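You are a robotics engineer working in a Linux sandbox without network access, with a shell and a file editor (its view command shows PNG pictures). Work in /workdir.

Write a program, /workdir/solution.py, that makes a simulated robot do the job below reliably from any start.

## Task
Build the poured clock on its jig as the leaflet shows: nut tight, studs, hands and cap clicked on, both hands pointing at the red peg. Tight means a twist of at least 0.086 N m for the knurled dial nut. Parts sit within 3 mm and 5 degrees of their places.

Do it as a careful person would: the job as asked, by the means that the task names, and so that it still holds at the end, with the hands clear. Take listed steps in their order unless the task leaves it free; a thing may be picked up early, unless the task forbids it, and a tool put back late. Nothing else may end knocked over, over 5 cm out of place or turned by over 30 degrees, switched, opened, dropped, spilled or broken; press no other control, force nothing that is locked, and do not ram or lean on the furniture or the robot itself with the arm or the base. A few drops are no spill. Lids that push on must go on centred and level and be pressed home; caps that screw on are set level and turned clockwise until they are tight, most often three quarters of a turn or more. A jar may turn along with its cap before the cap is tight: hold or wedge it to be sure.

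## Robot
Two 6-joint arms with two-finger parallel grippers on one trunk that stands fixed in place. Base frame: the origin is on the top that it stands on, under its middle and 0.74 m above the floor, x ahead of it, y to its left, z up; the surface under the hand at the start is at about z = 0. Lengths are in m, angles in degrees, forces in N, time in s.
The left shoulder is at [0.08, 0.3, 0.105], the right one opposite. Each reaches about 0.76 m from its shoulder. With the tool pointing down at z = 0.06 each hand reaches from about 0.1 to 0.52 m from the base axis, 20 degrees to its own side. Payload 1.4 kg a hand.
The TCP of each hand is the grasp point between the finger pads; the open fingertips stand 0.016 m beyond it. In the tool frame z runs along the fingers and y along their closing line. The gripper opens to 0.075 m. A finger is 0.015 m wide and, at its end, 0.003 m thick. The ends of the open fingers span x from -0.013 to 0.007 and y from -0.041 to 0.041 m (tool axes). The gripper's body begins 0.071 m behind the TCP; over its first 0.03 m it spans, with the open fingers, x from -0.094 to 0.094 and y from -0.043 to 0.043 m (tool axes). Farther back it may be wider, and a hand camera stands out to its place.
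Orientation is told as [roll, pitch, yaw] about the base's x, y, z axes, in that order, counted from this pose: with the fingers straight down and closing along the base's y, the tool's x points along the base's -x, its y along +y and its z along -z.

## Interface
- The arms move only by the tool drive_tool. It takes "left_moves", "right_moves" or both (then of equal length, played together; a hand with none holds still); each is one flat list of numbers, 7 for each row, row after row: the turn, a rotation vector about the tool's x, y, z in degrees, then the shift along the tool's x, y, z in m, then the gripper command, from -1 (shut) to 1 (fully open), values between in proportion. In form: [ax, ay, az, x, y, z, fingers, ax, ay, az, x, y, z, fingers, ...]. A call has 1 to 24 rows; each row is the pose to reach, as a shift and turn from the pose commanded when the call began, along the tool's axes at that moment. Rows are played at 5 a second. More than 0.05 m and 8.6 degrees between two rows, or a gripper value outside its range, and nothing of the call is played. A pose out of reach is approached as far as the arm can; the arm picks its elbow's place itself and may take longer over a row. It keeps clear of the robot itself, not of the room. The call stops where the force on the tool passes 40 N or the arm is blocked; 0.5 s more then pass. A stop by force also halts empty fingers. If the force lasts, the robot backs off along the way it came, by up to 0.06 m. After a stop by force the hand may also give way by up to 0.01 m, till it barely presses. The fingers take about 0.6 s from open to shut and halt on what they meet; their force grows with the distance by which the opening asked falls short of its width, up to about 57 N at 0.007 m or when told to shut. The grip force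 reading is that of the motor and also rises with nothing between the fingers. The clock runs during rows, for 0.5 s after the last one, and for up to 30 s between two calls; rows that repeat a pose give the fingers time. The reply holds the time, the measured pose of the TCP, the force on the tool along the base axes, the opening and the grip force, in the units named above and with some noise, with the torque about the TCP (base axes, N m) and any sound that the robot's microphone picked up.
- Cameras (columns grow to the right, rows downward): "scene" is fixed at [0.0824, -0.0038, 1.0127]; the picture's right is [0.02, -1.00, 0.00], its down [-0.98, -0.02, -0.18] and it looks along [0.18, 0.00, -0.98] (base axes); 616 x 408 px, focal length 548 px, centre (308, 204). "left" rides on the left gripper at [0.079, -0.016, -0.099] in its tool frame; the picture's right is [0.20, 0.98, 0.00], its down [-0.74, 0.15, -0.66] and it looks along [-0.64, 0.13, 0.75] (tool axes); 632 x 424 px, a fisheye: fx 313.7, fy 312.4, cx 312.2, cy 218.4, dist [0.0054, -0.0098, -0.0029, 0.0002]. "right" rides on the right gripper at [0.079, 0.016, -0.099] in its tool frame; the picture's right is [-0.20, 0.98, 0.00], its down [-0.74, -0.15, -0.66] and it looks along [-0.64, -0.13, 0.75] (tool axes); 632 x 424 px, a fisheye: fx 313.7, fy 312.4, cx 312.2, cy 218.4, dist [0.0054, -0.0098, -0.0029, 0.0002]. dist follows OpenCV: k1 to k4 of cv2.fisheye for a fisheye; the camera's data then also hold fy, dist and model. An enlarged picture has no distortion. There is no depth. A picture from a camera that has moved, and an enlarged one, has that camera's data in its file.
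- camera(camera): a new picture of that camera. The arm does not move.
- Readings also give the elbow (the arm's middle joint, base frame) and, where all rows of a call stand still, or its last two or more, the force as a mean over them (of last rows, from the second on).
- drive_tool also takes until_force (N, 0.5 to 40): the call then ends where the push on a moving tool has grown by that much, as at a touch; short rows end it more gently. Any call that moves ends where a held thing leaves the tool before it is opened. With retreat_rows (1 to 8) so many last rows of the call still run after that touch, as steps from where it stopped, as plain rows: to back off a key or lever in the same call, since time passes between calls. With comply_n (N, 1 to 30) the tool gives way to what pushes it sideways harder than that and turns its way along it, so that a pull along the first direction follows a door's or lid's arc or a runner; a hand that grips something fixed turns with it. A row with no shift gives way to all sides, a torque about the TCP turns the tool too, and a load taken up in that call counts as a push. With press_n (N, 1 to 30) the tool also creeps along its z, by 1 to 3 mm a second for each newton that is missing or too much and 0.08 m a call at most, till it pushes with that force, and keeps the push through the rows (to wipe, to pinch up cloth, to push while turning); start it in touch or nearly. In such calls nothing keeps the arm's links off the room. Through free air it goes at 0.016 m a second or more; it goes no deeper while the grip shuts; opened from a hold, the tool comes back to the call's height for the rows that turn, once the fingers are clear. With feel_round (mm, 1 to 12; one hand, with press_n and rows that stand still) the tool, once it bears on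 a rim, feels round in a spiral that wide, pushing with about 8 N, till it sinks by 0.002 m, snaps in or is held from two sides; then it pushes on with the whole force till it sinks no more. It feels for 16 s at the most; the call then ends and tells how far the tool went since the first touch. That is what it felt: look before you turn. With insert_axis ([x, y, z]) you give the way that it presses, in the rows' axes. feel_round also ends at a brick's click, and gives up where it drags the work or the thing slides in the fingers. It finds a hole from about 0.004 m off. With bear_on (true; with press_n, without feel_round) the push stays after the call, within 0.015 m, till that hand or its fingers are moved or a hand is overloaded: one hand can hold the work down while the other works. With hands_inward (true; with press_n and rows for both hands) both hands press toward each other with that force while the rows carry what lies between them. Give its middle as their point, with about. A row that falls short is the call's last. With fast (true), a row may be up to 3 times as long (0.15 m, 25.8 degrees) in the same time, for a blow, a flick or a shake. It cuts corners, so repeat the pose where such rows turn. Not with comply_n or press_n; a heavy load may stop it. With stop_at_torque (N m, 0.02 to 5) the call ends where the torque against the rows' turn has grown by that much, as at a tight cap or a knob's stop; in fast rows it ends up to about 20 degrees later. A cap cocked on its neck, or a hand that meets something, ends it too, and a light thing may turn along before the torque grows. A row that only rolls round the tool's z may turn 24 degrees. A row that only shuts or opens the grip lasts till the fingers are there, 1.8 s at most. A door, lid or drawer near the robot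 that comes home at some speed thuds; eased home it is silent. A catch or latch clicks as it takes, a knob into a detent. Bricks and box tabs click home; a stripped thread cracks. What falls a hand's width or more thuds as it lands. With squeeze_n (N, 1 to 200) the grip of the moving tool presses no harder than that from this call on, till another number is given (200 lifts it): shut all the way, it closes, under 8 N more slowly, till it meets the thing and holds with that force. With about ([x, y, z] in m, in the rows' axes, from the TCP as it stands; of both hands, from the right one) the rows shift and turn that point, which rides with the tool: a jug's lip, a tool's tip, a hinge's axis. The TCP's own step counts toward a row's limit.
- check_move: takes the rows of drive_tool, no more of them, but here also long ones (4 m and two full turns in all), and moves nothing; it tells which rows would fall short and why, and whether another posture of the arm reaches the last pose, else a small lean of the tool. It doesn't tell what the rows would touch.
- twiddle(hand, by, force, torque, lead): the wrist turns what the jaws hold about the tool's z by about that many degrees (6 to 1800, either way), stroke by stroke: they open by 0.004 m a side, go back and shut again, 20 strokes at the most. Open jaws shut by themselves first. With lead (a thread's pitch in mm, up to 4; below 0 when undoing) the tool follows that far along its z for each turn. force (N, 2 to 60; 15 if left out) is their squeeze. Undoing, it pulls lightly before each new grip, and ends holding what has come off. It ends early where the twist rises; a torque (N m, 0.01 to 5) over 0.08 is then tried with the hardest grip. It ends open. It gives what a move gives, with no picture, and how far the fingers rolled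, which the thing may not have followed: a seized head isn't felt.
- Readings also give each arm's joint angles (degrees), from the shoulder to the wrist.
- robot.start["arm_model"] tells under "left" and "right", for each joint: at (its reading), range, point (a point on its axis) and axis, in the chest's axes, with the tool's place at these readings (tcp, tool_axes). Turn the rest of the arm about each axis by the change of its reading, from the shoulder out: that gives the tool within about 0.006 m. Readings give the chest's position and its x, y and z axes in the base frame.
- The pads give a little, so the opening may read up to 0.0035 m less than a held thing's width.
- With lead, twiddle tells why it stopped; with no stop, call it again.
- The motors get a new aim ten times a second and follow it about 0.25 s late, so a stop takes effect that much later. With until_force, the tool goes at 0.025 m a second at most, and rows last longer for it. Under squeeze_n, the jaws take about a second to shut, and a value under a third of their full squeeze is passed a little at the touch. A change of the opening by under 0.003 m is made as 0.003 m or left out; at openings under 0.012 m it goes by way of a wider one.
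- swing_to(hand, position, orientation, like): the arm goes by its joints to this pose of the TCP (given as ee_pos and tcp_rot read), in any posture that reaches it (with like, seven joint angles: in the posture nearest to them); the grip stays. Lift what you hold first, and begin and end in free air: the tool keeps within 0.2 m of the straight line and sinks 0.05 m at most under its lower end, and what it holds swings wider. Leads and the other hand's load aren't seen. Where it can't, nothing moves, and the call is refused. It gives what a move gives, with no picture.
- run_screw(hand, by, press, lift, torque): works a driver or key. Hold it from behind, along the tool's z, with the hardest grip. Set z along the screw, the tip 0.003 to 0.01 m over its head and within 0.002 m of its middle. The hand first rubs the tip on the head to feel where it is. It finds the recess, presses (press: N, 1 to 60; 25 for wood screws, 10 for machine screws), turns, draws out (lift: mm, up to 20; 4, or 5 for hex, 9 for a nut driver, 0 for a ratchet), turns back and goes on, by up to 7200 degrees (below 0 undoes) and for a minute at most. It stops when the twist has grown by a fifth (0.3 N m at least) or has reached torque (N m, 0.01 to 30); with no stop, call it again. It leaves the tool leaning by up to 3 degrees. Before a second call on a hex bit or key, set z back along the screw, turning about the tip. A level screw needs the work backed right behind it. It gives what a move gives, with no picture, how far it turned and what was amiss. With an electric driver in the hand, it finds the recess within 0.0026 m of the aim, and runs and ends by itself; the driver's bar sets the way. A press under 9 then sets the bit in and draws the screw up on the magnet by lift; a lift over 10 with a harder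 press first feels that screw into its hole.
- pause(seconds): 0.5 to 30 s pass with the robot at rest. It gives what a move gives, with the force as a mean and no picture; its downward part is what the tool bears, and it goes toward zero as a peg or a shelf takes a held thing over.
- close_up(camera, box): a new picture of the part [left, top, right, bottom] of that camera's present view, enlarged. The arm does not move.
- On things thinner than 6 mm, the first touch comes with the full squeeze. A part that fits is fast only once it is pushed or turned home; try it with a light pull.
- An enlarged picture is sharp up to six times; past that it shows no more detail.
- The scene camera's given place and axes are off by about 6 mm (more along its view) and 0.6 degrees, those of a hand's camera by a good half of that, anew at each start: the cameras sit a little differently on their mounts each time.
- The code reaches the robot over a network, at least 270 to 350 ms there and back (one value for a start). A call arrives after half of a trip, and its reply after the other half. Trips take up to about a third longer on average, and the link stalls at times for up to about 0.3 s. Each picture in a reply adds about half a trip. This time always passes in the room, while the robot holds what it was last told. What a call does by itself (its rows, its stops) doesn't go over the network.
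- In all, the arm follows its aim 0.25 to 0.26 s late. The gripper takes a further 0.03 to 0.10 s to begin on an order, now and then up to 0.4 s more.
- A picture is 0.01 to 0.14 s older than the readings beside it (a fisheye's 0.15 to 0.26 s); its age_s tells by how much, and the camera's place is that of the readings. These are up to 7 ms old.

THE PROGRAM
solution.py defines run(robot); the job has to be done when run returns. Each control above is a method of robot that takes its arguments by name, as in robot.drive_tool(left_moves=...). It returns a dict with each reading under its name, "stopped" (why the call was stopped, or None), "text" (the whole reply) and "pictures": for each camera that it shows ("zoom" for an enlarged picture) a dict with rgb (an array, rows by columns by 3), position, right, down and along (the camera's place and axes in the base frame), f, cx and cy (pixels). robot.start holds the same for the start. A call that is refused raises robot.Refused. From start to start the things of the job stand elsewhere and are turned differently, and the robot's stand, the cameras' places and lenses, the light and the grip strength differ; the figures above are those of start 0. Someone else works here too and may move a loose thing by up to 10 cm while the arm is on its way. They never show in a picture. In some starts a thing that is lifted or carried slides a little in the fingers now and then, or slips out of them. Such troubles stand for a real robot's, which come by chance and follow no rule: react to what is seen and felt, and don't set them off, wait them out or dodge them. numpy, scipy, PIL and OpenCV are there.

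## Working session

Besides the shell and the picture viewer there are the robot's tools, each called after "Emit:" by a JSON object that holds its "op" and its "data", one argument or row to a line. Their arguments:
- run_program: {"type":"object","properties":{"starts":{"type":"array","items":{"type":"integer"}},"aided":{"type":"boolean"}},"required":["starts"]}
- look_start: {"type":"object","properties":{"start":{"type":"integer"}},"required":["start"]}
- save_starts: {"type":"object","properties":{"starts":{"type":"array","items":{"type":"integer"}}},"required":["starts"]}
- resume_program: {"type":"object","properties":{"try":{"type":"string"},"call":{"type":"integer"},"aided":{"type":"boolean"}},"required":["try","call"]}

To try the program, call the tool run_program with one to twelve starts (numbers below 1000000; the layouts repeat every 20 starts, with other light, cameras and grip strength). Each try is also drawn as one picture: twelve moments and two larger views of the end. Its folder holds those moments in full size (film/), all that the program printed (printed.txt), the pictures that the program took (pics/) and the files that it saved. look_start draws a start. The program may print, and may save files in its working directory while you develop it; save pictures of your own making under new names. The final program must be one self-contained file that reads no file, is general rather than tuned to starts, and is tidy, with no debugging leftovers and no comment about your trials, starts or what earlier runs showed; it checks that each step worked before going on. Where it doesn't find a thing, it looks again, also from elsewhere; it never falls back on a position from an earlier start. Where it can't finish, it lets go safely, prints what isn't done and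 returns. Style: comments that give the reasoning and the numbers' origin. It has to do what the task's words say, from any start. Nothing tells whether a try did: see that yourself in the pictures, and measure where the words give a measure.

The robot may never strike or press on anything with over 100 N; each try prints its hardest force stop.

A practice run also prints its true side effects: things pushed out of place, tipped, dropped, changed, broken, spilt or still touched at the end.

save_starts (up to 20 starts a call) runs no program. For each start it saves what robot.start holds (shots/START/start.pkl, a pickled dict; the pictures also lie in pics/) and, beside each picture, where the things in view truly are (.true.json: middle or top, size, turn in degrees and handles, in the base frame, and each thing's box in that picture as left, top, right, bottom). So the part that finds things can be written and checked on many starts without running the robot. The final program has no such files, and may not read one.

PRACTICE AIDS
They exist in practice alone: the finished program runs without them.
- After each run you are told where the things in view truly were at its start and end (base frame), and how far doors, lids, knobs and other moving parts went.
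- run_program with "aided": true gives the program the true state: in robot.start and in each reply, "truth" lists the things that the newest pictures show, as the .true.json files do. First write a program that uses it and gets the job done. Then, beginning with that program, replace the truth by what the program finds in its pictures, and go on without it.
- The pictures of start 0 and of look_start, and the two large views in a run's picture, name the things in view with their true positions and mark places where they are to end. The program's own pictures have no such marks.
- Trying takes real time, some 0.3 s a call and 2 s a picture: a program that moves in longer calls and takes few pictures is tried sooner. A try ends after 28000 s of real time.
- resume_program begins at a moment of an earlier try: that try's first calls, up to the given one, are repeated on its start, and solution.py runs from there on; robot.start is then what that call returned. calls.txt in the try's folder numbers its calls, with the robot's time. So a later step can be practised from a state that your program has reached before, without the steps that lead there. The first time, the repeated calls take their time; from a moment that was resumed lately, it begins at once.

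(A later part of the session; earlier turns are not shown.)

Emit:
{"op": "run_program", "data": {
  "starts": [40,42,50,56,47,64]
}}

```text
start 40: the program ran to its end; ended at 1549 s after 595 calls; force stops 0; side effects: none; picture: runs/044_start40/film.png
truly, at the start (base frame, m): clock jig middle [0.312, -0.003, 0.023], turned -90.0 degrees; clock movement middle [0.385, -0.183, 0.036], turned -146.0 degrees; rubber washer middle [0.308, -0.25, 0.018], turned -89.0 degrees; poured clock face middle [0.302, 0.239, 0.034], turned -92.0 degrees; knurled dial nut middle [0.255, -0.336, 0.013], turned -89.0 degrees; hour stud middle [0.247, -0.156, 0.02], turned -89.0 degrees; hour stud middle [0.247, -0.198, 0.02], turned -89.0 degrees; hour stud middle [0.248, -0.24, 0.02], turned -89.0 degrees; hour stud middle [0.275, -0.307, 0.016], turned -120.0 degrees; short hour hand middle [0.392, -0.248, 0.02], turned -89.0 degrees; long minute hand middle [0.379, -0.303, 0.02], turned -89.0 degrees; centre cap middle [0.346, -0.339, 0.014], turned 39.0 degrees; clock parts board middle [0.328, -0.249, 0.011], turned -89.0 degrees; clock face board middle [0.302, 0.239, 0.016], turned -92.0 degrees; purple t-shirt middle [0.568, 0.397, 0.035], its own corners (two of the hem, then the upper outer ends) [[0.649, 0.392, 0.002], [0.573, 0.374, 0.001], [0.552, 0.495, 0.001], [0.629, 0.324, 0.003]], the middle of its top edge [0.476, 0.45, 0.002], 17% lying open; pair of blue shorts middle [0.583, -0.434, 0.034], its own corners (two of the hem, then the upper outer ends) [[0.629, -0.444, 0.001], [0.62, -0.315, 0.001], [0.516, -0.316, 0.006], [0.49, -0.464, 0.002]], the middle of its top edge [0.563, -0.358, 0.001], 18% lying open
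truly, at the end (base frame, m): clock jig middle [0.312, -0.003, 0.023], turned -90.0 degrees; clock movement middle [0.313, -0.003, 0.045], turned -90.0 degrees; poured clock face middle [0.312, -0.004, 0.04], turned -90.0 degrees; knurled dial nut middle [0.313, -0.003, 0.047], turned -20.0 degrees; hour stud middle [0.252, -0.004, 0.046], turned -59.0 degrees; hour stud middle [0.312, 0.056, 0.046], turned -73.0 degrees; hour stud middle [0.372, -0.003, 0.046], turned -89.0 degrees; hour stud middle [0.313, -0.064, 0.046], turned -122.0 degrees; short hour hand middle [0.332, -0.003, 0.056], turned -90.0 degrees; long minute hand middle [0.343, -0.004, 0.064], turned -91.0 degrees; centre cap middle [0.313, -0.003, 0.073], turned 84.0 degrees; clock face board middle [0.302, 0.239, 0.016], turned -92.0 degrees; clock parts board middle [0.328, -0.249, 0.011], turned -89.0 degrees; purple t-shirt middle [0.568, 0.397, 0.035], its own corners (two of the hem, then the upper outer ends) [[0.649, 0.392, 0.002], [0.573, 0.374, 0.001], [0.552, 0.495, 0.001], [0.629, 0.324, 0.003]], the middle of its top edge [0.476, 0.45, 0.002], 17% lying open; pair of blue shorts middle [0.583, -0.434, 0.034], its own corners (two of the hem, then the upper outer ends) [[0.629, -0.444, 0.001], [0.62, -0.315, 0.001], [0.516, -0.316, 0.006], [0.49, -0.464, 0.002]], the middle of its top edge [0.563, -0.358, 0.001], 18% lying open
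The clock is built.

start 42: the program ran to its end; ended at 3587 s after 1344 calls; force stops 0; side effects: none; picture: runs/044_start42/film.png
truly, at the start (base frame, m): clock jig middle [0.327, -0.029, 0.023], turned 94.0 degrees; clock movement middle [0.357, -0.171, 0.036], turned -90.0 degrees; rubber washer middle [0.307, -0.253, 0.018], turned -90.0 degrees; poured clock face middle [0.316, 0.258, 0.034], turned -109.0 degrees; knurled dial nut middle [0.234, -0.344, 0.013], turned -153.0 degrees; hour stud middle [0.287, -0.175, 0.016], turned 162.0 degrees; hour stud middle [0.247, -0.2, 0.02], turned -90.0 degrees; hour stud middle [0.269, -0.281, 0.016], turned -32.0 degrees; hour stud middle [0.244, -0.314, 0.016], turned 6.0 degrees; short hour hand middle [0.391, -0.253, 0.02], turned -90.0 degrees; long minute hand middle [0.377, -0.308, 0.02], turned -90.0 degrees; centre cap middle [0.329, -0.409, 0.005], turned -14.0 degrees; clock parts board middle [0.327, -0.253, 0.011], turned -90.0 degrees; clock face board middle [0.316, 0.258, 0.016], turned -109.0 degrees; purple t-shirt middle [0.568, 0.397, 0.035], its own corners (two of the hem, then the upper outer ends) [[0.649, 0.392, 0.002], [0.573, 0.374, 0.001], [0.552, 0.495, 0.001], [0.629, 0.324, 0.003]], the middle of its top edge [0.476, 0.45, 0.002], 17% lying open; pair of blue shorts middle [0.583, -0.434, 0.034], its own corners (two of the hem, then the upper outer ends) [[0.629, -0.444, 0.001], [0.62, -0.315, 0.001], [0.516, -0.316, 0.006], [0.49, -0.464, 0.002]], the middle of its top edge [0.563, -0.358, 0.001], 18% lying open
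truly, at the end (base frame, m): clock jig middle [0.327, -0.029, 0.023], turned 94.0 degrees; clock movement middle [0.326, -0.028, 0.045], turned 3.0 degrees; poured clock face middle [0.327, -0.029, 0.04], turned 94.0 degrees; knurled dial nut middle [0.326, -0.028, 0.047], turned -160.0 degrees; hour stud middle [0.323, 0.031, 0.046], turned -162.0 degrees; hour stud middle [0.331, -0.089, 0.046], turned -85.0 degrees; hour stud middle [0.267, -0.033, 0.046], turned 18.0 degrees; hour stud middle [0.387, -0.025, 0.046], turned 177.0 degrees; short hour hand middle [0.307, -0.029, 0.056], turned 94.0 degrees; long minute hand middle [0.296, -0.03, 0.064], turned 94.0 degrees; centre cap middle [0.326, -0.028, 0.073], turned 110.0 degrees; clock face board middle [0.316, 0.258, 0.016], turned -109.0 degrees; clock parts board middle [0.336, -0.261, 0.011], turned -93.0 degrees; purple t-shirt middle [0.568, 0.397, 0.035], its own corners (two of the hem, then the upper outer ends) [[0.649, 0.392, 0.002], [0.573, 0.374, 0.001], [0.552, 0.495, 0.001], [0.629, 0.324, 0.003]], the middle of its top edge [0.476, 0.45, 0.002], 17% lying open; pair of blue shorts middle [0.583, -0.434, 0.034], its own corners (two of the hem, then the upper outer ends) [[0.629, -0.444, 0.001], [0.62, -0.315, 0.001], [0.516, -0.316, 0.006], [0.49, -0.464, 0.002]], the middle of its top edge [0.563, -0.358, 0.001], 18% lying open
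The clock is built.

start 50: the program did not end by itself; ended at 236 s after 80 calls; force stops 0; side effects: none; picture: runs/044_start50/film.png
truly, at the start (base frame, m): clock jig middle [0.289, 0.0, 0.023], turned -171.0 degrees; clock movement middle [0.342, -0.167, 0.036], turned -76.0 degrees; rubber washer middle [0.306, -0.264, 0.018], turned -94.0 degrees; poured clock face middle [0.314, 0.256, 0.034], turned -107.0 degrees; knurled dial nut middle [0.26, -0.346, 0.013], turned -130.0 degrees; hour stud middle [0.253, -0.165, 0.02], turned -94.0 degrees; hour stud middle [0.175, -0.192, 0.007], turned 97.0 degrees; hour stud middle [0.247, -0.249, 0.02], turned -94.0 degrees; hour stud middle [0.244, -0.291, 0.02], turned -94.0 degrees; short hour hand middle [0.391, -0.27, 0.02], turned -94.0 degrees; long minute hand middle [0.373, -0.324, 0.02], turned -94.0 degrees; centre cap middle [0.333, -0.392, 0.014], turned 82.0 degrees; clock face board middle [0.314, 0.256, 0.016], turned -107.0 degrees; clock parts board middle [0.326, -0.265, 0.011], turned -94.0 degrees; purple t-shirt middle [0.568, 0.397, 0.035], its own corners (two of the hem, then the upper outer ends) [[0.649, 0.392, 0.002], [0.573, 0.374, 0.001], [0.552, 0.495, 0.001], [0.629, 0.324, 0.003]], the middle of its top edge [0.476, 0.45, 0.002], 17% lying open; pair of blue shorts middle [0.583, -0.434, 0.034], its own corners (two of the hem, then the upper outer ends) [[0.629, -0.444, 0.001], [0.62, -0.315, 0.001], [0.516, -0.316, 0.006], [0.49, -0.464, 0.002]], the middle of its top edge [0.563, -0.358, 0.001], 18% lying open
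truly, at the end (base frame, m): clock jig middle [0.289, 0.0, 0.023], turned -171.0 degrees; clock movement middle [0.342, -0.167, 0.036], turned -76.0 degrees; rubber washer middle [0.306, -0.264, 0.018], turned -94.0 degrees; poured clock face middle [0.314, 0.256, 0.034], turned -107.0 degrees; knurled dial nut middle [0.26, -0.346, 0.013], turned -130.0 degrees; hour stud middle [0.253, -0.165, 0.02], turned -94.0 degrees; hour stud middle [0.175, -0.192, 0.007], turned 97.0 degrees; hour stud middle [0.247, -0.249, 0.02], turned -94.0 degrees; hour stud middle [0.244, -0.291, 0.02], turned -94.0 degrees; short hour hand middle [0.391, -0.27, 0.02], turned -94.0 degrees; long minute hand middle [0.373, -0.324, 0.02], turned -94.0 degrees; centre cap middle [0.333, -0.392, 0.014], turned 82.0 degrees; clock parts board middle [0.326, -0.265, 0.011], turned -94.0 degrees; clock face board middle [0.314, 0.256, 0.016], turned -107.0 degrees; purple t-shirt middle [0.568, 0.397, 0.035], its own corners (two of the hem, then the upper outer ends) [[0.649, 0.392, 0.002], [0.573, 0.374, 0.001], [0.552, 0.495, 0.001], [0.629, 0.324, 0.003]], the middle of its top edge [0.476, 0.45, 0.002], 17% lying open; pair of blue shorts middle [0.583, -0.434, 0.034], its own corners (two of the hem, then the upper outer ends) [[0.629, -0.444, 0.001], [0.62, -0.315, 0.001], [0.516, -0.316, 0.006], [0.49, -0.464, 0.002]], the middle of its top edge [0.563, -0.358, 0.001], 18% lying open

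start 56: the program ran to its end; ended at 1688 s after 679 calls; force stops 0; side effects: none; picture: runs/044_start56/film.png
truly, at the start (base frame, m): clock jig middle [0.262, 0.047, 0.023], turned -90.0 degrees; clock movement middle [0.328, -0.11, 0.036], turned 161.0 degrees; rubber washer middle [0.264, -0.204, 0.018], turned -92.0 degrees; poured clock face middle [0.235, 0.306, 0.034], turned -97.0 degrees; knurled dial nut middle [0.205, -0.287, 0.013], turned -92.0 degrees; hour stud middle [0.248, -0.111, 0.016], turned 135.0 degrees; hour stud middle [0.232, -0.151, 0.016], turned 82.0 degrees; hour stud middle [0.204, -0.191, 0.02], turned -92.0 degrees; hour stud middle [0.196, -0.263, 0.016], turned 179.0 degrees; short hour hand middle [0.348, -0.208, 0.02], turned -92.0 degrees; long minute hand middle [0.332, -0.262, 0.02], turned -92.0 degrees; centre cap middle [0.267, -0.278, 0.014], turned 25.0 degrees; pair of blue shorts middle [0.533, -0.384, 0.034], its own corners (two of the hem, then the upper outer ends) [[0.579, -0.394, 0.001], [0.57, -0.265, 0.001], [0.466, -0.266, 0.006], [0.44, -0.414, 0.002]], the middle of its top edge [0.513, -0.308, 0.001], 18% lying open; clock parts board middle [0.284, -0.205, 0.011], turned -92.0 degrees; clock face board middle [0.235, 0.306, 0.016], turned -97.0 degrees; purple t-shirt middle [0.518, 0.447, 0.035], its own corners (two of the hem, then the upper outer ends) [[0.599, 0.442, 0.002], [0.523, 0.424, 0.001], [0.502, 0.545, 0.001], [0.579, 0.374, 0.003]], the middle of its top edge [0.426, 0.5, 0.002], 17% lying open
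truly, at the end (base frame, m): clock jig middle [0.262, 0.047, 0.023], turned -90.0 degrees; clock movement middle [0.262, 0.047, 0.045], turned 180.0 degrees; poured clock face middle [0.262, 0.046, 0.04], turned -90.0 degrees; knurled dial nut middle [0.262, 0.047, 0.047], turned -4.0 degrees; hour stud middle [0.262, -0.014, 0.046], turned 40.0 degrees; hour stud middle [0.261, 0.106, 0.046], turned 129.0 degrees; hour stud middle [0.322, 0.047, 0.046], turned -48.0 degrees; hour stud middle [0.202, 0.046, 0.046], turned 41.0 degrees; short hour hand middle [0.282, 0.047, 0.056], turned -90.0 degrees; long minute hand middle [0.293, 0.047, 0.064], turned -90.0 degrees; centre cap middle [0.262, 0.047, 0.073], turned 100.0 degrees; clock face board middle [0.235, 0.306, 0.016], turned -97.0 degrees; clock parts board middle [0.283, -0.205, 0.011], turned -92.0 degrees; purple t-shirt middle [0.518, 0.447, 0.035], its own corners (two of the hem, then the upper outer ends) [[0.599, 0.442, 0.002], [0.523, 0.424, 0.001], [0.502, 0.545, 0.001], [0.579, 0.374, 0.003]], the middle of its top edge [0.426, 0.5, 0.002], 17% lying open; pair of blue shorts middle [0.533, -0.384, 0.034], its own corners (two of the hem, then the upper outer ends) [[0.579, -0.394, 0.001], [0.57, -0.265, 0.001], [0.466, -0.266, 0.006], [0.44, -0.414, 0.002]], the middle of its top edge [0.513, -0.308, 0.001], 18% lying open
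The clock is built.

start 47: the program ran to its end; ended at 2291 s after 1110 calls; force stops 0; side effects: none; picture: runs/044_start47/film.png
truly, at the start (base frame, m): clock jig middle [0.273, -0.054, 0.023], turned -108.0 degrees; clock movement middle [0.338, -0.199, 0.036], turned 5.0 degrees; rubber washer middle [0.307, -0.303, 0.018], turned -90.0 degrees; poured clock face middle [0.331, 0.251, 0.034], turned -105.0 degrees; knurled dial nut middle [0.252, -0.388, 0.013], turned -90.0 degrees; hour stud middle [0.247, -0.208, 0.02], turned -90.0 degrees; hour stud middle [0.162, -0.245, 0.007], turned 161.0 degrees; hour stud middle [0.247, -0.292, 0.02], turned -90.0 degrees; hour stud middle [0.15, -0.321, 0.007], turned 89.0 degrees; short hour hand middle [0.391, -0.303, 0.02], turned -90.0 degrees; long minute hand middle [0.377, -0.358, 0.02], turned -90.0 degrees; centre cap middle [0.29, -0.418, 0.014], turned 76.0 degrees; clock parts board middle [0.327, -0.303, 0.011], turned -90.0 degrees; clock face board middle [0.331, 0.251, 0.016], turned -105.0 degrees; purple t-shirt middle [0.568, 0.347, 0.035], its own corners (two of the hem, then the upper outer ends) [[0.649, 0.342, 0.002], [0.573, 0.324, 0.001], [0.552, 0.445, 0.001], [0.629, 0.274, 0.003]], the middle of its top edge [0.476, 0.4, 0.002], 17% lying open; pair of blue shorts middle [0.583, -0.484, 0.034], its own corners (two of the hem, then the upper outer ends) [[0.629, -0.494, 0.001], [0.62, -0.365, 0.001], [0.516, -0.366, 0.006], [0.49, -0.514, 0.002]], the middle of its top edge [0.563, -0.408, 0.001], 18% lying open
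truly, at the end (base frame, m): clock jig middle [0.273, -0.054, 0.023], turned -109.0 degrees; clock movement middle [0.272, -0.054, 0.045], turned 71.0 degrees; poured clock face middle [0.272, -0.053, 0.04], turned -108.0 degrees; knurled dial nut middle [0.272, -0.054, 0.047], turned -42.0 degrees; hour stud middle [0.29, 0.004, 0.046], turned -74.0 degrees; hour stud middle [0.253, -0.11, 0.046], turned 77.0 degrees; hour stud middle [0.329, -0.071, 0.046], turned -27.0 degrees; hour stud middle [0.215, -0.034, 0.046], turned 64.0 degrees; short hour hand middle [0.291, -0.06, 0.056], turned -109.0 degrees; long minute hand middle [0.301, -0.063, 0.064], turned -108.0 degrees; centre cap middle [0.272, -0.054, 0.073], turned 147.0 degrees; clock parts board middle [0.327, -0.303, 0.011], turned -90.0 degrees; clock face board middle [0.331, 0.251, 0.016], turned -105.0 degrees; purple t-shirt middle [0.568, 0.347, 0.035], its own corners (two of the hem, then the upper outer ends) [[0.649, 0.342, 0.002], [0.573, 0.324, 0.001], [0.552, 0.445, 0.001], [0.629, 0.274, 0.003]], the middle of its top edge [0.476, 0.4, 0.002], 17% lying open; pair of blue shorts middle [0.583, -0.484, 0.034], its own corners (two of the hem, then the upper outer ends) [[0.629, -0.494, 0.001], [0.62, -0.365, 0.001], [0.516, -0.366, 0.006], [0.49, -0.514, 0.002]], the middle of its top edge [0.563, -0.408, 0.001], 18% lying open
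The clock is built.

start 64: the program ran to its end; ended at 1968 s after 800 calls; force stops 0; side effects: none; picture: runs/044_start64/film.png
truly, at the start (base frame, m): clock jig middle [0.262, 0.097, 0.023], turned -90.0 degrees; clock movement middle [0.336, -0.074, 0.036], turned -82.0 degrees; rubber washer middle [0.257, -0.153, 0.018], turned -90.0 degrees; poured clock face middle [0.261, 0.364, 0.034], turned -113.0 degrees; knurled dial nut middle [0.202, -0.238, 0.013], turned -90.0 degrees; hour stud middle [0.119, -0.049, 0.007], turned -98.0 degrees; hour stud middle [0.221, -0.111, 0.016], turned -95.0 degrees; hour stud middle [0.197, -0.142, 0.02], turned -90.0 degrees; hour stud middle [0.205, -0.216, 0.016], turned -2.0 degrees; short hour hand middle [0.341, -0.153, 0.02], turned -90.0 degrees; long minute hand middle [0.327, -0.208, 0.02], turned -90.0 degrees; centre cap middle [0.266, -0.316, 0.005], turned -65.0 degrees; pair of blue shorts middle [0.533, -0.334, 0.034], its own corners (two of the hem, then the upper outer ends) [[0.579, -0.344, 0.001], [0.57, -0.215, 0.001], [0.466, -0.216, 0.006], [0.44, -0.364, 0.002]], the middle of its top edge [0.513, -0.258, 0.001], 18% lying open; clock face board middle [0.261, 0.364, 0.016], turned -113.0 degrees; clock leaflet middle [0.529, 0.126, 0.133], turned -93.0 degrees; clock parts board middle [0.277, -0.153, 0.011], turned -90.0 degrees
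truly, at the end (base frame, m): clock jig middle [0.162, 0.098, 0.023], turned -90.0 degrees; rubber washer middle [0.161, 0.098, 0.036], turned -42.0 degrees; poured clock face middle [0.161, 0.099, 0.04], turned -89.0 degrees; knurled dial nut middle [0.162, 0.099, 0.047], turned -112.0 degrees; hour stud middle [0.162, 0.039, 0.046], turned -53.0 degrees; hour stud middle [0.221, 0.099, 0.046], turned -37.0 degrees; hour stud middle [0.161, 0.159, 0.046], turned -59.0 degrees; hour stud middle [0.101, 0.098, 0.046], turned -136.0 degrees; short hour hand middle [0.181, 0.099, 0.056], turned -89.0 degrees; long minute hand middle [0.192, 0.099, 0.064], turned -89.0 degrees; centre cap middle [0.162, 0.099, 0.073], turned 41.0 degrees; clock face board middle [0.261, 0.364, 0.016], turned -113.0 degrees; clock parts board middle [0.277, -0.153, 0.011], turned -90.0 degrees; purple t-shirt middle [0.518, 0.497, 0.035], its own corners (two of the hem, then the upper outer ends) [[0.599, 0.492, 0.002], [0.523, 0.474, 0.001], [0.502, 0.595, 0.001], [0.579, 0.424, 0.003]], the middle of its top edge [0.426, 0.55, 0.002], 17% lying open; pair of blue shorts middle [0.533, -0.334, 0.034], its own corners (two of the hem, then the upper outer ends) [[0.579, -0.344, 0.001], [0.57, -0.215, 0.001], [0.466, -0.216, 0.006], [0.44, -0.364, 0.002]], the middle of its top edge [0.513, -0.258, 0.001], 18% lying open; clock leaflet middle [0.529, 0.126, 0.133], turned -93.0 degrees
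The clock is built.
```

```bash
cd /workdir && tail -3 runs/044_start50/dbg.txt | cut -c1-150; tail -2 runs/044_start50/calls.log | cut -c1-200; cat runs/044_start50/printed.txt | tail -5; free -m | head -2; nproc; cat /sys/fs/cgroup/memory.max /sys/fs/cgroup/memory.peak /sys/fs/cgroup/memory.events 2>/dev/null | tr '\n' ' '; df -h /workdir | tail -1; du -sh runs
```

```text
[80]   seen minute hand 1.35 [ 342.6 -321.7   16. ] -4.08 0.00
[80]   seen minute hand 0.91 [ 371.3 -268.8   16. ] -1.08 0.00
[80]   seen minute hand 0.52 [ 399.8 -330.5    9. ] 173.83 0.00
79 close_up {'camera': 'left', 'box': [345, 162, 435, 252]} t=None wall=1.0 stopped=None 
80 close_up {'camera': 'left', 'box': [184, 135, 274, 225]} t=None wall=1.1 stopped=None 
               total        used        free      shared  buff/cache   available
Mem:            3984         366        2848          13        1014        3618
2
/dev/vda        252G   16G   66G  20% /
14G	runs
```

```bash
cd /workdir && wc -l src/*.py && cat build.sh && cat src/g_find.py
```

```text
   227 src/a_core.py
   159 src/b_calib.py
   256 src/c_arm.py
   263 src/d_fit.py
    54 src/e_parts.py
    52 src/f_survey.py
   273 src/g_find.py
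   517 src/h_bench.py
   365 src/i_steps.py
  2166 total
#!/bin/bash
# build.sh [extra.py]: dev build; build.sh final: final build
cd /workdir
if [ "$1" = final ]; then python3 mkfinal.py; else cat src/*.py dev.py $1 > solution.py; fi
python3 -m py_compile solution.py


# ---------------------------------------------------------------- finding things

# Colours as log brightness, log red/green and log green/blue, counted from the table's own colour, which takes
# out the light and the camera's cast. Each entry: the mean as measured in pictures, and a generous spread.
TINT = np.array([[1 / 3, 1 / 3, 1 / 3], [1, -1, 0], [0, 1, -1]], np.float32)
WOOD = (-0.28, 0.19, 0.17), (0.35, 0.08, 0.09)
GREY = (0.15, -0.10, -0.18), (0.35, 0.06, 0.08)
WHITE = (0.65, -0.10, -0.16), (0.35, 0.07, 0.10)
BLACK = (-1.05, -0.09, -0.21), (0.40, 0.08, 0.12)
RED = (-0.50, 0.86, -0.06), (0.50, 0.30, 0.20)
BLUE = (-0.05, -0.70, -0.40), (0.45, 0.35, 0.20)
YELLOW = (-0.02, 0.08, 0.86), (0.30, 0.12, 0.25)
BRASS = (-0.55, 0.13, 0.70), (0.45, 0.12, 0.28)


class Kind:
    """A kind of thing: how it looks, how it can rest and how it is held (mm, degrees, N).

    cut: the height in its own frame whose section shows best from above; level: about where that lies over the table.
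    hold: its width between the pads, the fingertips' height over its underside, and the squeeze.
    period: the turn after which it looks the same (0: it is round).
    mark: a colour and points that have it, where the outline leaves open which way it faces.
    rest: the height at which it always lies; tilts: the angles at which it can also come to rest.
    """

    def __init__(self, name, shape, colour, cut, level, hold=(0, 0, 0), period=0, mark=None, rest=None, tilts=(), count=1):
        self.name, self.shape, self.colour, self.cut, self.level = name, shape, colour, cut * MM, level * MM
        self.width, self.tips, self.squeeze = hold[0] * MM, hold[1] * MM, hold[2]
        self.period, self.mark, self.rest, self.tilts, self.count = period, mark, rest, tilts, count
        self.middle = UP * shape.bounds[:, 2].mean()

    def resting(self, place, R):
        """The pose with these axes in which it rests on place, its middle straight above."""
        return Pose(place - flat(R @ self.middle, (self.shape.points @ R[2]).min()), R)


PEG_MARK = RED, [(PEG_RADIUS, 0, z) for z in range(26, 44, 3)]
RACK_MARK = WOOD, [(x, y, 17.5) for x in (-90, -70) for y in range(-40, 110, 10)]
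RING_MARK = RED, [np.array([PEG_RADIUS, 0, 5]) + 5.8 * heading(angle) for angle in range(0, 360, 45)]
# The washer is rubber and is squeezed lightly; what gets pressed home is held hard, so that it does not slide.
KINDS = {kind.name: kind for kind in [
    Kind("jig", JIG, WOOD, 17, 18, period=360, mark=PEG_MARK, rest=0),
    Kind("board", BOARD, GREY, 8, 12, period=360, mark=RACK_MARK, rest=0),
    Kind("face", FACE, BLUE, 4, 36, (25.5, 2.2, 35), period=360, mark=RING_MARK, rest=31),
    Kind("movement", MOVEMENT, BLACK, 13, 18, (56, 4, 30), period=90),
    Kind("washer", WASHER, RED, 3, 18, (28, 0.4, 10)),
    Kind("minute hand", MINUTE, YELLOW, 1, 18, (15, 2.5, 45), period=360),
    Kind("hour hand", HOUR, YELLOW, 1, 18, (15, 2.5, 45), period=360),
    Kind("nut", NUT, BRASS, 7, 12, (21.6, 2, 30), tilts=[90]),
    Kind("stud", STUD, WHITE, 4, 18, (14, 2, 45), tilts=[48, 90, 180], count=4),
    Kind("cap", CAP, BLACK, 5, 12, (12.2, 2, 45), tilts=[90, 180])]}
DIAL = Kind("face", FACE, BLUE, 4, 43, period=360, mark=RING_MARK, rest=38)  # the face as it lies on the jig


class Thing:
    """A thing and where it is."""

    def __init__(self, kind, pose, floor=0.0, shape=None):
        self.kind, self.shape, self.pose = kind, shape or kind.shape, pose
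        self.floor = floor  # the height of what it rests on
        self.lay = pose  # where it lay when it was last examined
        self.held = None  # its pose in the tool frame while it is held

    @property
    def middle(self):
        return self.pose @ self.kind.middle


def tilt_of(pose):
    return float(np.degrees(np.arccos(np.clip(pose.R[2, 2], -1, 1))))


def quarter_of(pose):
    """The tilt in whole quarter turns; up to 55 degrees the hand can lean far enough to take a thing as upright."""
    return 0 if tilt_of(pose) < 55 else 90 if tilt_of(pose) < 135 else 180


def gaps(points, things):
    """How far each point lies from the table and from the things, up to 12 mm."""
    nearest = np.array(np.minimum(points[..., 2], 0.012))
    for thing in things:
        local, (low, high) = thing.pose.inv() @ points, thing.shape.bounds
        near = np.all((local > low - 0.012) & (local < high + 0.012), -1)
        if near.any():
            nearest[near] = np.minimum(nearest[near], thing.shape.distance(local[near]))
    return nearest


def floors_at(kind, place, things):
    """The heights of the surfaces on which this kind could rest at place."""
    if kind.rest is not None:
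        return [kind.rest * MM]
    radius = -kind.shape.bounds[0, 0] * (1.3 if kind.shape is MOVEMENT else 0.6)
    spots = flat(place) + radius * np.array([np.zeros(3)] + [heading(angle) for angle in range(0, 360, 30)])
    heights = np.arange(-0.25, 60, 0.5) * MM
    solid = gaps(spots[:, None] + heights[:, None] * UP, things) < 0
    return np.unique((solid * (heights + 0.25 * MM)).max(1))


def rack_holes(board):
    return [board.pose @ (np.array([x, y, 17.5]) * MM) for x, y in RACK_HOLES]


def upright_poses(kind, place, R, things):
    """The poses in which this kind could stand on place: a stud may also have its stem in a hole of the rack."""
    holes = [hole for thing in things if thing.shape is BOARD and kind.shape is STUD for hole in rack_holes(thing)]
    return [kind.resting(place, R)] + [Pose(place) for hole in holes if length(hole - place) < 6 * MM]


CELL = 1.5 * MM
GRID = np.stack(np.meshgrid(np.arange(0.07, 0.50, CELL), np.arange(-0.58, 0.52, CELL), [0.0], indexing="ij"), -1)[:, :, 0]


def tints(picture):
    return np.log(picture.rgb.astype(np.float32) + 8) @ TINT.T


def likeness(tint, colour):
    mean, spread = np.array(colour, np.float32)
    return np.exp(-0.5 * (((tint - mean) / spread) ** 2).sum(-1))


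def table_tint(pictures, mask):
    """The table fills most of the ground that one hand's survey pictures show, so its tint is their median."""
    seen = [(tints(picture), picture.project(GRID[::4, ::4])) for picture in pictures]
    return np.median(np.vstack([sample(tint, pixels)[sample(mask, pixels) > 0] for tint, pixels in seen]), 0)


class Overview:
    """Plain pictures from several places, taken together. roofs: faces, which hide what lies under their rim."""

    def __init__(self, pictures, arms, roofs):
        self.roofs = [face.middle for face in roofs]
        self.pictures, self.masks = pictures, [arms[picture.hand].mask for picture in pictures]
        self.tints = [tints(picture) - arms[picture.hand].table for picture in pictures]
        self.edges = [Edges(picture) for picture in pictures]
        self.plans = {}

    def sights(self, points):
        """For each picture: the pixels of an (n, m, 3) array of points, and a weight for how well it shows them."""
        sights = []
        for picture, mask in zip(self.pictures, self.masks):
            pixels = picture.project(points).astype(np.float32)
            away = points - picture.pose.p
            weight = (away[..., 2] / np.sum(away ** 2, -1)) ** 2 * cv2.remap(mask, pixels, None, cv2.INTER_NEAREST)
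            for roof in self.roofs:
                crossing = picture.pose.p + away * (roof[2] - picture.pose.p[2]) / away[..., 2:]
                weight *= (points[..., 2] > roof[2] - 4 * MM) | (np.linalg.norm(crossing - roof, axis=-1) > FACE.bounds[1, 0])
            sights.append((pixels, weight.astype(np.float32)))
        return sights

    def votes(self, sights, colour):
        """How far the pictures agree that each point has this colour (0 to 1); a lone far sight counts little."""
        total = sum(weight * sample(likeness(tint, colour), pixels) for tint, (pixels, weight) in zip(self.tints, sights))
        return total / (sum(weight for _, weight in sights) + 2.0)

    def candidates(self, kind, level, shade):
        """Poses at which the kind's colour, darker by shade, fills its outline and stops there, with that contrast."""
        if level not in self.plans:
            self.plans[level] = self.sights(GRID + UP * level)
        votes = self.votes(self.plans[level], (np.subtract(kind.colour[0], [shade, 0, 0]), kind.colour[1]))
        band = 5 * MM
        half = int((np.linalg.norm(kind.shape.points[:, :2], axis=1).max() + band) / CELL) + 1
        patch = GRID[:2 * half + 1, :2 * half + 1] - GRID[half, half] + UP * kind.cut
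        turns = [turn(UP * yaw) for yaw in np.arange(0, 1 if kind.shape is FACE else kind.period or 1, 5)]
        contrasts = []
        for R in turns:
            distance = kind.shape.distance(patch @ R)
            inside, around = distance < 0, (distance > CELL) & (distance < band)
            contrasts.append(cv2.filter2D(votes, -1, (inside / inside.sum() - around / around.sum()).astype(np.float32)))
        best, which, found = np.max(contrasts, 0), np.argmax(contrasts, 0), []
        for _ in range(kind.count + 3):
            peak = np.unravel_index(best.argmax(), best.shape)
            found.append((float(best[peak]), Pose(GRID[peak] + UP * level, turns[which[peak]])))
            best[np.linalg.norm(GRID - GRID[peak], axis=-1) < max(0.7 * half * CELL, 0.011)] = -1
        return [(contrast, pose) for contrast, pose in found if contrast > 0.4 * found[0][0] or contrast > 0.2]

    def facing(self, kind, pose):
        """The pose turned so that the kind's mark lies where its colour shows."""
        colour, points = kind.mark
        turns = np.arange(0, 360, 2 if kind.shape is FACE else 180)
        poses = [Pose(flat(pose.p, kind.rest * MM), turn(UP * yaw) @ pose.R) for yaw in turns]
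        marks = np.array([turned @ (np.array(points) * MM) for turned in poses])
        return poses[self.votes(self.sights(marks), colour).mean(1).argmax()]

    def outlined(self, kind, rough, floors):
        """The score and the thing that fit the five best pictures, given a rough pose and what it may rest on."""
        weights = np.ravel([weight for _, weight in self.sights(rough.p[None, None])])
        views = [self.edges[i] for i in np.argsort(-weights)[:5] if weights[i] > 0]
        heights = floors_at(kind, rough.p, floors)
        guesses = [(pose, z) for z in heights for pose in upright_poses(kind, flat(rough.p, z), rough.R, floors)]
        slant = 4 * (kind.shape is MOVEMENT)  # it is wide enough to lean on the board's edge, by about 9 degrees
        if slant and len(heights) > 1:
            guesses += [(kind.resting(flat(rough.p, heights[0]), turn(9 * heading(way)) @ rough.R), heights[0])
                        for way in range(0, 360, 45)]
        spread = [slant, slant, 5 * bool(kind.period), 5, 5, 0.3 + slant]
        score, pose, z = max(((*refine(views, kind.shape, pose, spread), z) for pose, z in guesses), key=lambda f: f[0])
        if tilt_of(pose) < 3:
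            pose = Pose(pose.p, turn(UP * bearing(pose.R[:, 0])))
            pose = pose.moved(UP * (min((guess.p[2] for guess, _ in guesses), key=lambda h: abs(h - pose.p[2])) - pose.p[2]))
        return score, Thing(kind, pose, z)

    def find(self, kind, known, levels):
        """Things of this kind beside the known ones, likeliest first: by colour, then by their outlines.

        levels: the (height, shade) at which to search.
        """
        found = []
        for level in levels:
            for contrast, rough in self.candidates(kind, *level):
                rough = rough if kind.mark is None else self.facing(kind, rough)
                score, thing = self.outlined(kind, rough, [other for other in known if other.kind.rest is not None])
                found.append((score + contrast, thing))
        things = []
        for score, thing in sorted(found, key=lambda entry: -entry[0]):
            alike = [other for other in known + things if other.kind.colour is kind.colour]
            cut = thing.pose @ (UP * kind.cut)
            column = np.array([flat(cut, z) for z in np.arange(max(cut[2] - 3 * MM, 2 * MM), cut[2] + 0.02, 2 * MM)])
            if score > 0.35 and gaps(column, alike).min() > MM:
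                things.append(thing)
                note("  seen", kind.name, score, thing.pose.p * 1000, bearing(thing.pose.R[:, 0]), tilt_of(thing.pose))
        return things


class Posture:
    """Fits a part that can tumble to a steep and a flat close-up. A verdict is (evidence, both scores, pose)."""

    def __init__(self, thing, views, hidden_by):
        self.kind, self.views, self.hidden_by = thing.kind, views, hidden_by
        self.shape = CAP_ENDS if thing.shape is CAP else thing.shape
        self.place = flat(thing.middle, thing.floor)

    def tipped(self, tilt):
        return [self.kind.resting(self.place, turn(UP * yaw) @ turn([0, tilt, 0])) for yaw in range(0, 360 if tilt % 180 else 1, 15)]

    def verdict(self, poses, free=False):
        """free: the tilt is fitted too, and the flat view tells how far along the steep one's line of sight it lies."""
        steep, low = self.views
        spread = [8 * free, 8 * free, 10, 3, 3, 0]
        score, pose = fit(steep, self.shape, poses, 10 * MM, spread, self.hidden_by)
        sight = unit(pose.p - steep.picture.pose.p)
        along = [pose.moved(sight * way * MM) for way in (range(-12, 13, 3) if free else [0])]
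        low_score, other = fit(low, self.shape, along, (2.5 if free else 4) * MM, spread[:5] + [1.5], self.hidden_by)
        evidence = (explained(steep, self.shape, score, pose, self.hidden_by)
                    + explained(low, self.shape, low_score, other, self.hidden_by))
        for edges, fitted in ((steep, pose), (low, other)):
            # The cap's outline is nearly the same either way up, so a bore that should be in sight counts for much.
            if self.shape is CAP_ENDS and unit(fitted.p - edges.picture.pose.p) @ fitted.R[:, 2] > 0.35:
                evidence += 200 * (refine([edges], BORE, fitted, [0, 0, 0, 0.2, 0.2, 0.2], reaches=FAR_REACHES[-3:])[0] - 0.3)
        if free:
            ways = np.linalg.lstsq(np.c_[sight, unit(low.picture.pose.p - other.p)], other.p - pose.p, rcond=None)[0]
            pose = pose.moved(sight * ways[0])
        return evidence, score, low_score, pose

    def on_floor(self, things):
        """The best verdict among the ways in which it rests on a level floor."""
        choices = [[pose] for pose in upright_poses(self.kind, self.place, np.eye(3), things)]
        for poses in map(self.tipped, self.kind.tilts):
            choices += [poses[i:i + 4] for i in range(0, len(poses), 4)]
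        return max(map(self.verdict, choices), key=lambda verdict: verdict[0])

    def anyhow(self):
        """The best verdict at any tilt and height, as it may lean on something or be caught in a hole."""
        poses = [pose for tilt in range(0, 181, 15) for pose in self.tipped(tilt)]
        likely = []
        for edges in self.views:
            fits = [refine([edges], self.shape, pose, [10, 10, 10, 3, 3, 0], self.hidden_by, FAR_REACHES[3:])
                    for pose in search(edges, self.shape, poses, 13 * MM, self.hidden_by)[:40]]
            fits.sort(key=lambda entry: -explained(edges, self.shape, *entry, self.hidden_by))
            likely += [self.kind.resting(self.place, pose.R) for _, pose in fits[:5]]
        return max((self.verdict([pose], free=True) for pose in likely + poses[:1]), key=lambda verdict: verdict[0])
```

```bash
cd /workdir && cat t43.py && cat dev.py && free -m && nproc
```

```text
from lib import *
import lib
from t19 import ck
run,i,a,b=sys.argv[1],int(sys.argv[2]),int(sys.argv[3]),int(sys.argv[4]); P=np.array(sys.argv[5:8],float)/1000
B=ck(run,i); ns=[n for n in (int(f[:4]) for f in sorted(os.listdir(f'runs/{run}/pk')) if f.endswith('pkl')) if a<=n<=b]
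ps=[p for p in (load(run,n) for n in ns) if p.dist is not None]
o=lib.Overview(ps,B.cell.arms,B.mounted("face")); w=np.ravel([w for _,w in o.sights(P[None,None])]); ims=[]
for k in np.argsort(-w)[:12]:
    u=ps[k].project(P); im=cv2.resize(cv2.getRectSubPix(ps[k].rgb[:,:,::-1].copy(),(80,80),tuple(map(float,u))),(160,160)); cv2.putText(im,f'{ps[k].n} {w[k]:.0f}',(2,14),0,0.5,(0,255,255),1); ims.append(im)
cv2.imwrite('v/a.png',np.vstack([np.hstack(ims[:6]),np.hstack(ims[6:])]))
lib.note=lambda *w:print(*w[1:4])
print([(ps[k].n,sample(o.tints[k],ps[k].project(P)[None,None])[0,0].astype(float).round(2).tolist()) for k in np.argsort(-w)[:5]])
for lev in (0.004,0.008): print([(round(c,2),(p.p[:2]*1000).round().tolist()) for c,p in o.candidates(lib.KINDS['stud'],lev,.45)])
o.find(lib.KINDS['stud'],B.fixed,[(0.018,0),(0.008,0.45),(0.048,0)])
# development hooks, appended after the sources
import pickle as _pk, time as _time, os as _os, re as _re
np.set_printoptions(precision=1,suppress=True,linewidth=200)
_dbg=open('dbg.txt','a'); _N=[0]; _CELL=[None]; _P=[0]
def _fmt(w):
    return f'{w:.2f}' if isinstance(w,float) else str(w)
def note(*w): _dbg.write(f'[{_N[0]}] '+' '.join(map(_fmt,w))+'\n'); _dbg.flush()
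_call=Cell.call
_log=open('calls.log','a')
def _logged(self,name,**k):
    _CELL[0]=self; t=_time.time(); r=_call(self,name,**k); _N[0]+=1
    if 'truth' in r and r['truth']: self.truth=r['truth']
    o={a:b for a,b in k.items() if not a.endswith('_moves')}
    hs=[h for h in HANDS if h+'_moves' in k or k.get('hand')==h]
    s=f"{_N[0]} {name} {o} "
    for h in hs:
        a=self.arms[h]; m=k.get(h+'_moves')
        s+=f"{h[0]} rows={len(m)//7 if m else 0} last={np.array(m[-7:])*[1,1,1,1e3,1e3,1e3,1] if m else ''} -> p={a.pose.p*1000} z={a.pose.R[:,2]*57.3} F={a.reading('wrist_force')} T={a.reading('ft_torque')} w={a.width*1000:.1f} gf={a.reading('finger_force')} "
    extra=[l for l in r['text'].split('\n') if not _re.match(r'(left|right|chest|clock)[_ :]|taken|[\d.]+ times',l)]
    _log.write(s+f"t={r.get('clock')} wall={_time.time()-t:.1f} stopped={r['stopped']} {extra if extra else ''}\n"); _log.flush()
    return r
Cell.call=_logged
_placed0=Arm._placed
def _placed1(self,data):
    p=_placed0(self,data); p.n=_N[0]; p.width=self.width
    _os.makedirs('pk',exist_ok=True); _pk.dump(dict(data=data,pose=(p.pose.p,p.pose.R),tool=(p.tool.p,p.tool.R),hand=p.hand,q=p.q,width=p.width,truth=getattr(self.cell,'truth',None)),open(f'pk/{_N[0]:04d}.pkl','wb'))
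    return p
Arm._placed=_placed1
def _ov(e,shape,P,hidden_by):
    p=e.picture
    if hasattr(p,'n'):
        p.ov=getattr(p,'ov',[])+[e.outline(shape,P,hidden_by)[1]]; _pk.dump(p.ov[-4:],open(f'pk/{p.n:04d}.ov','wb'))
_fit0=fit
def fit(e,shape,poses,reach,spread,hidden_by=()):
    sc,P=_fit0(e,shape,poses,reach,spread,hidden_by); _ov(e,shape,P,hidden_by); return sc,P
_ch0=Bench.check_hold
def _ch(self,arm,edges=None,hidden_by=()):
    edges=edges or self.look(arm,[arm.load],4*MM); _ch0(self,arm,edges,hidden_by); _ov(edges,arm.load.shape,arm.load.pose,hidden_by)
Bench.check_hold=_ch
import io as _io, types as _ty, traceback as _tb
class _Pk(_pk.Pickler):
    def persistent_id(self,o):
        if isinstance(o,(Shape,Kind)):
            for k,v in globals().items():
                if v is o and k.isupper(): return ('g',k)
            if isinstance(o,Kind): return ('k',o.name)
        if isinstance(o,type) and globals().get(o.__name__) is o: return ('g',o.__name__)
        if o is _CELL[0].robot: return ('r',)
def checkpoint(bench,i):
    _Pk(open(f'ck{i}.pkl','wb')).dump((bench,_N[0])); note('CHECKPOINT',i,_N[0])
def from_checkpoint(robot,path):
    class U(_pk.Unpickler):
        def persistent_load(self,p): return globals()[p[1]] if p[0]=='g' else KINDS[p[1]] if p[0]=='k' else robot
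    bench,_N[0]=U(open(path,'rb')).load(); bench.cell.readings=robot.start; _CELL[0]=bench.cell; return bench
STAGES=[s for step in STEPS for s in step[1:]]; _I=[0]
_att0=attempt
def attempt(bench,stage):
    if not stage.__name__.startswith(('check','read')): checkpoint(bench,_I[0]); note('=====',stage.__name__.replace('mount_',''),_I[0])
    _I[0]+=1
    try: _att0(bench,stage)
    except Exception: note('FAILED',_tb.format_exc()[-700:]); raise
def dev_run(robot,ck=None,first=0,last=99):
    bench=from_checkpoint(robot,f'/workdir/runs/{ck}/ck{first}.pkl'); _I[0]=first
    for s in STAGES[first:last]: attempt(bench,s)
    stand_clear(bench.cell); note('ALL DONE')
_run0=run
def run(robot):
    _run0(robot); note('ALL DONE' if _I[0]==len(STAGES) else 'END')
def _ps(P):
    lean=np.degrees(np.arctan2(P.R[:,2]@np.cross(P.R[:,1],UP),-P.R[2,2]))
    return f'({P.p[0]*1000:.0f},{P.p[1]*1000:.0f},{P.p[2]*1000:.0f} y{bearing(np.cross(P.R[:,1],UP)):.0f} l{lean:.0f})'
Pose.__str__=_ps
def multi(robot,cases,look=False):
    """cases: (run, first, last); the one whose checkpoint time matches the clock is resumed"""
    for name,first,last in cases:
        d=f'/workdir/runs/{name}'; n=int(_re.search(rf'CHECKPOINT {first} (\d+)',open(d+'/dbg.txt').read())[1])
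        t=[float(l.split()[1]) for l in open(d+'/calls.txt') if l.split()[0]==str(n)][0]
        if abs(t-robot.start['clock'])<2: break
    b=from_checkpoint(robot,f'{d}/ck{first}.pkl'); _I[0]=first
    b.__dict__.setdefault('doubtful',[]); b.cell.roofs=b.mounted('face')
    if look: b.look_round()
    for s in STAGES[first:last]: attempt(b,s)
    stand_clear(b.cell); note('ALL DONE')
               total        used        free      shared  buff/cache   available
Mem:            3984         359        2917          13         952        3625
Swap:              0           0           0
2
```

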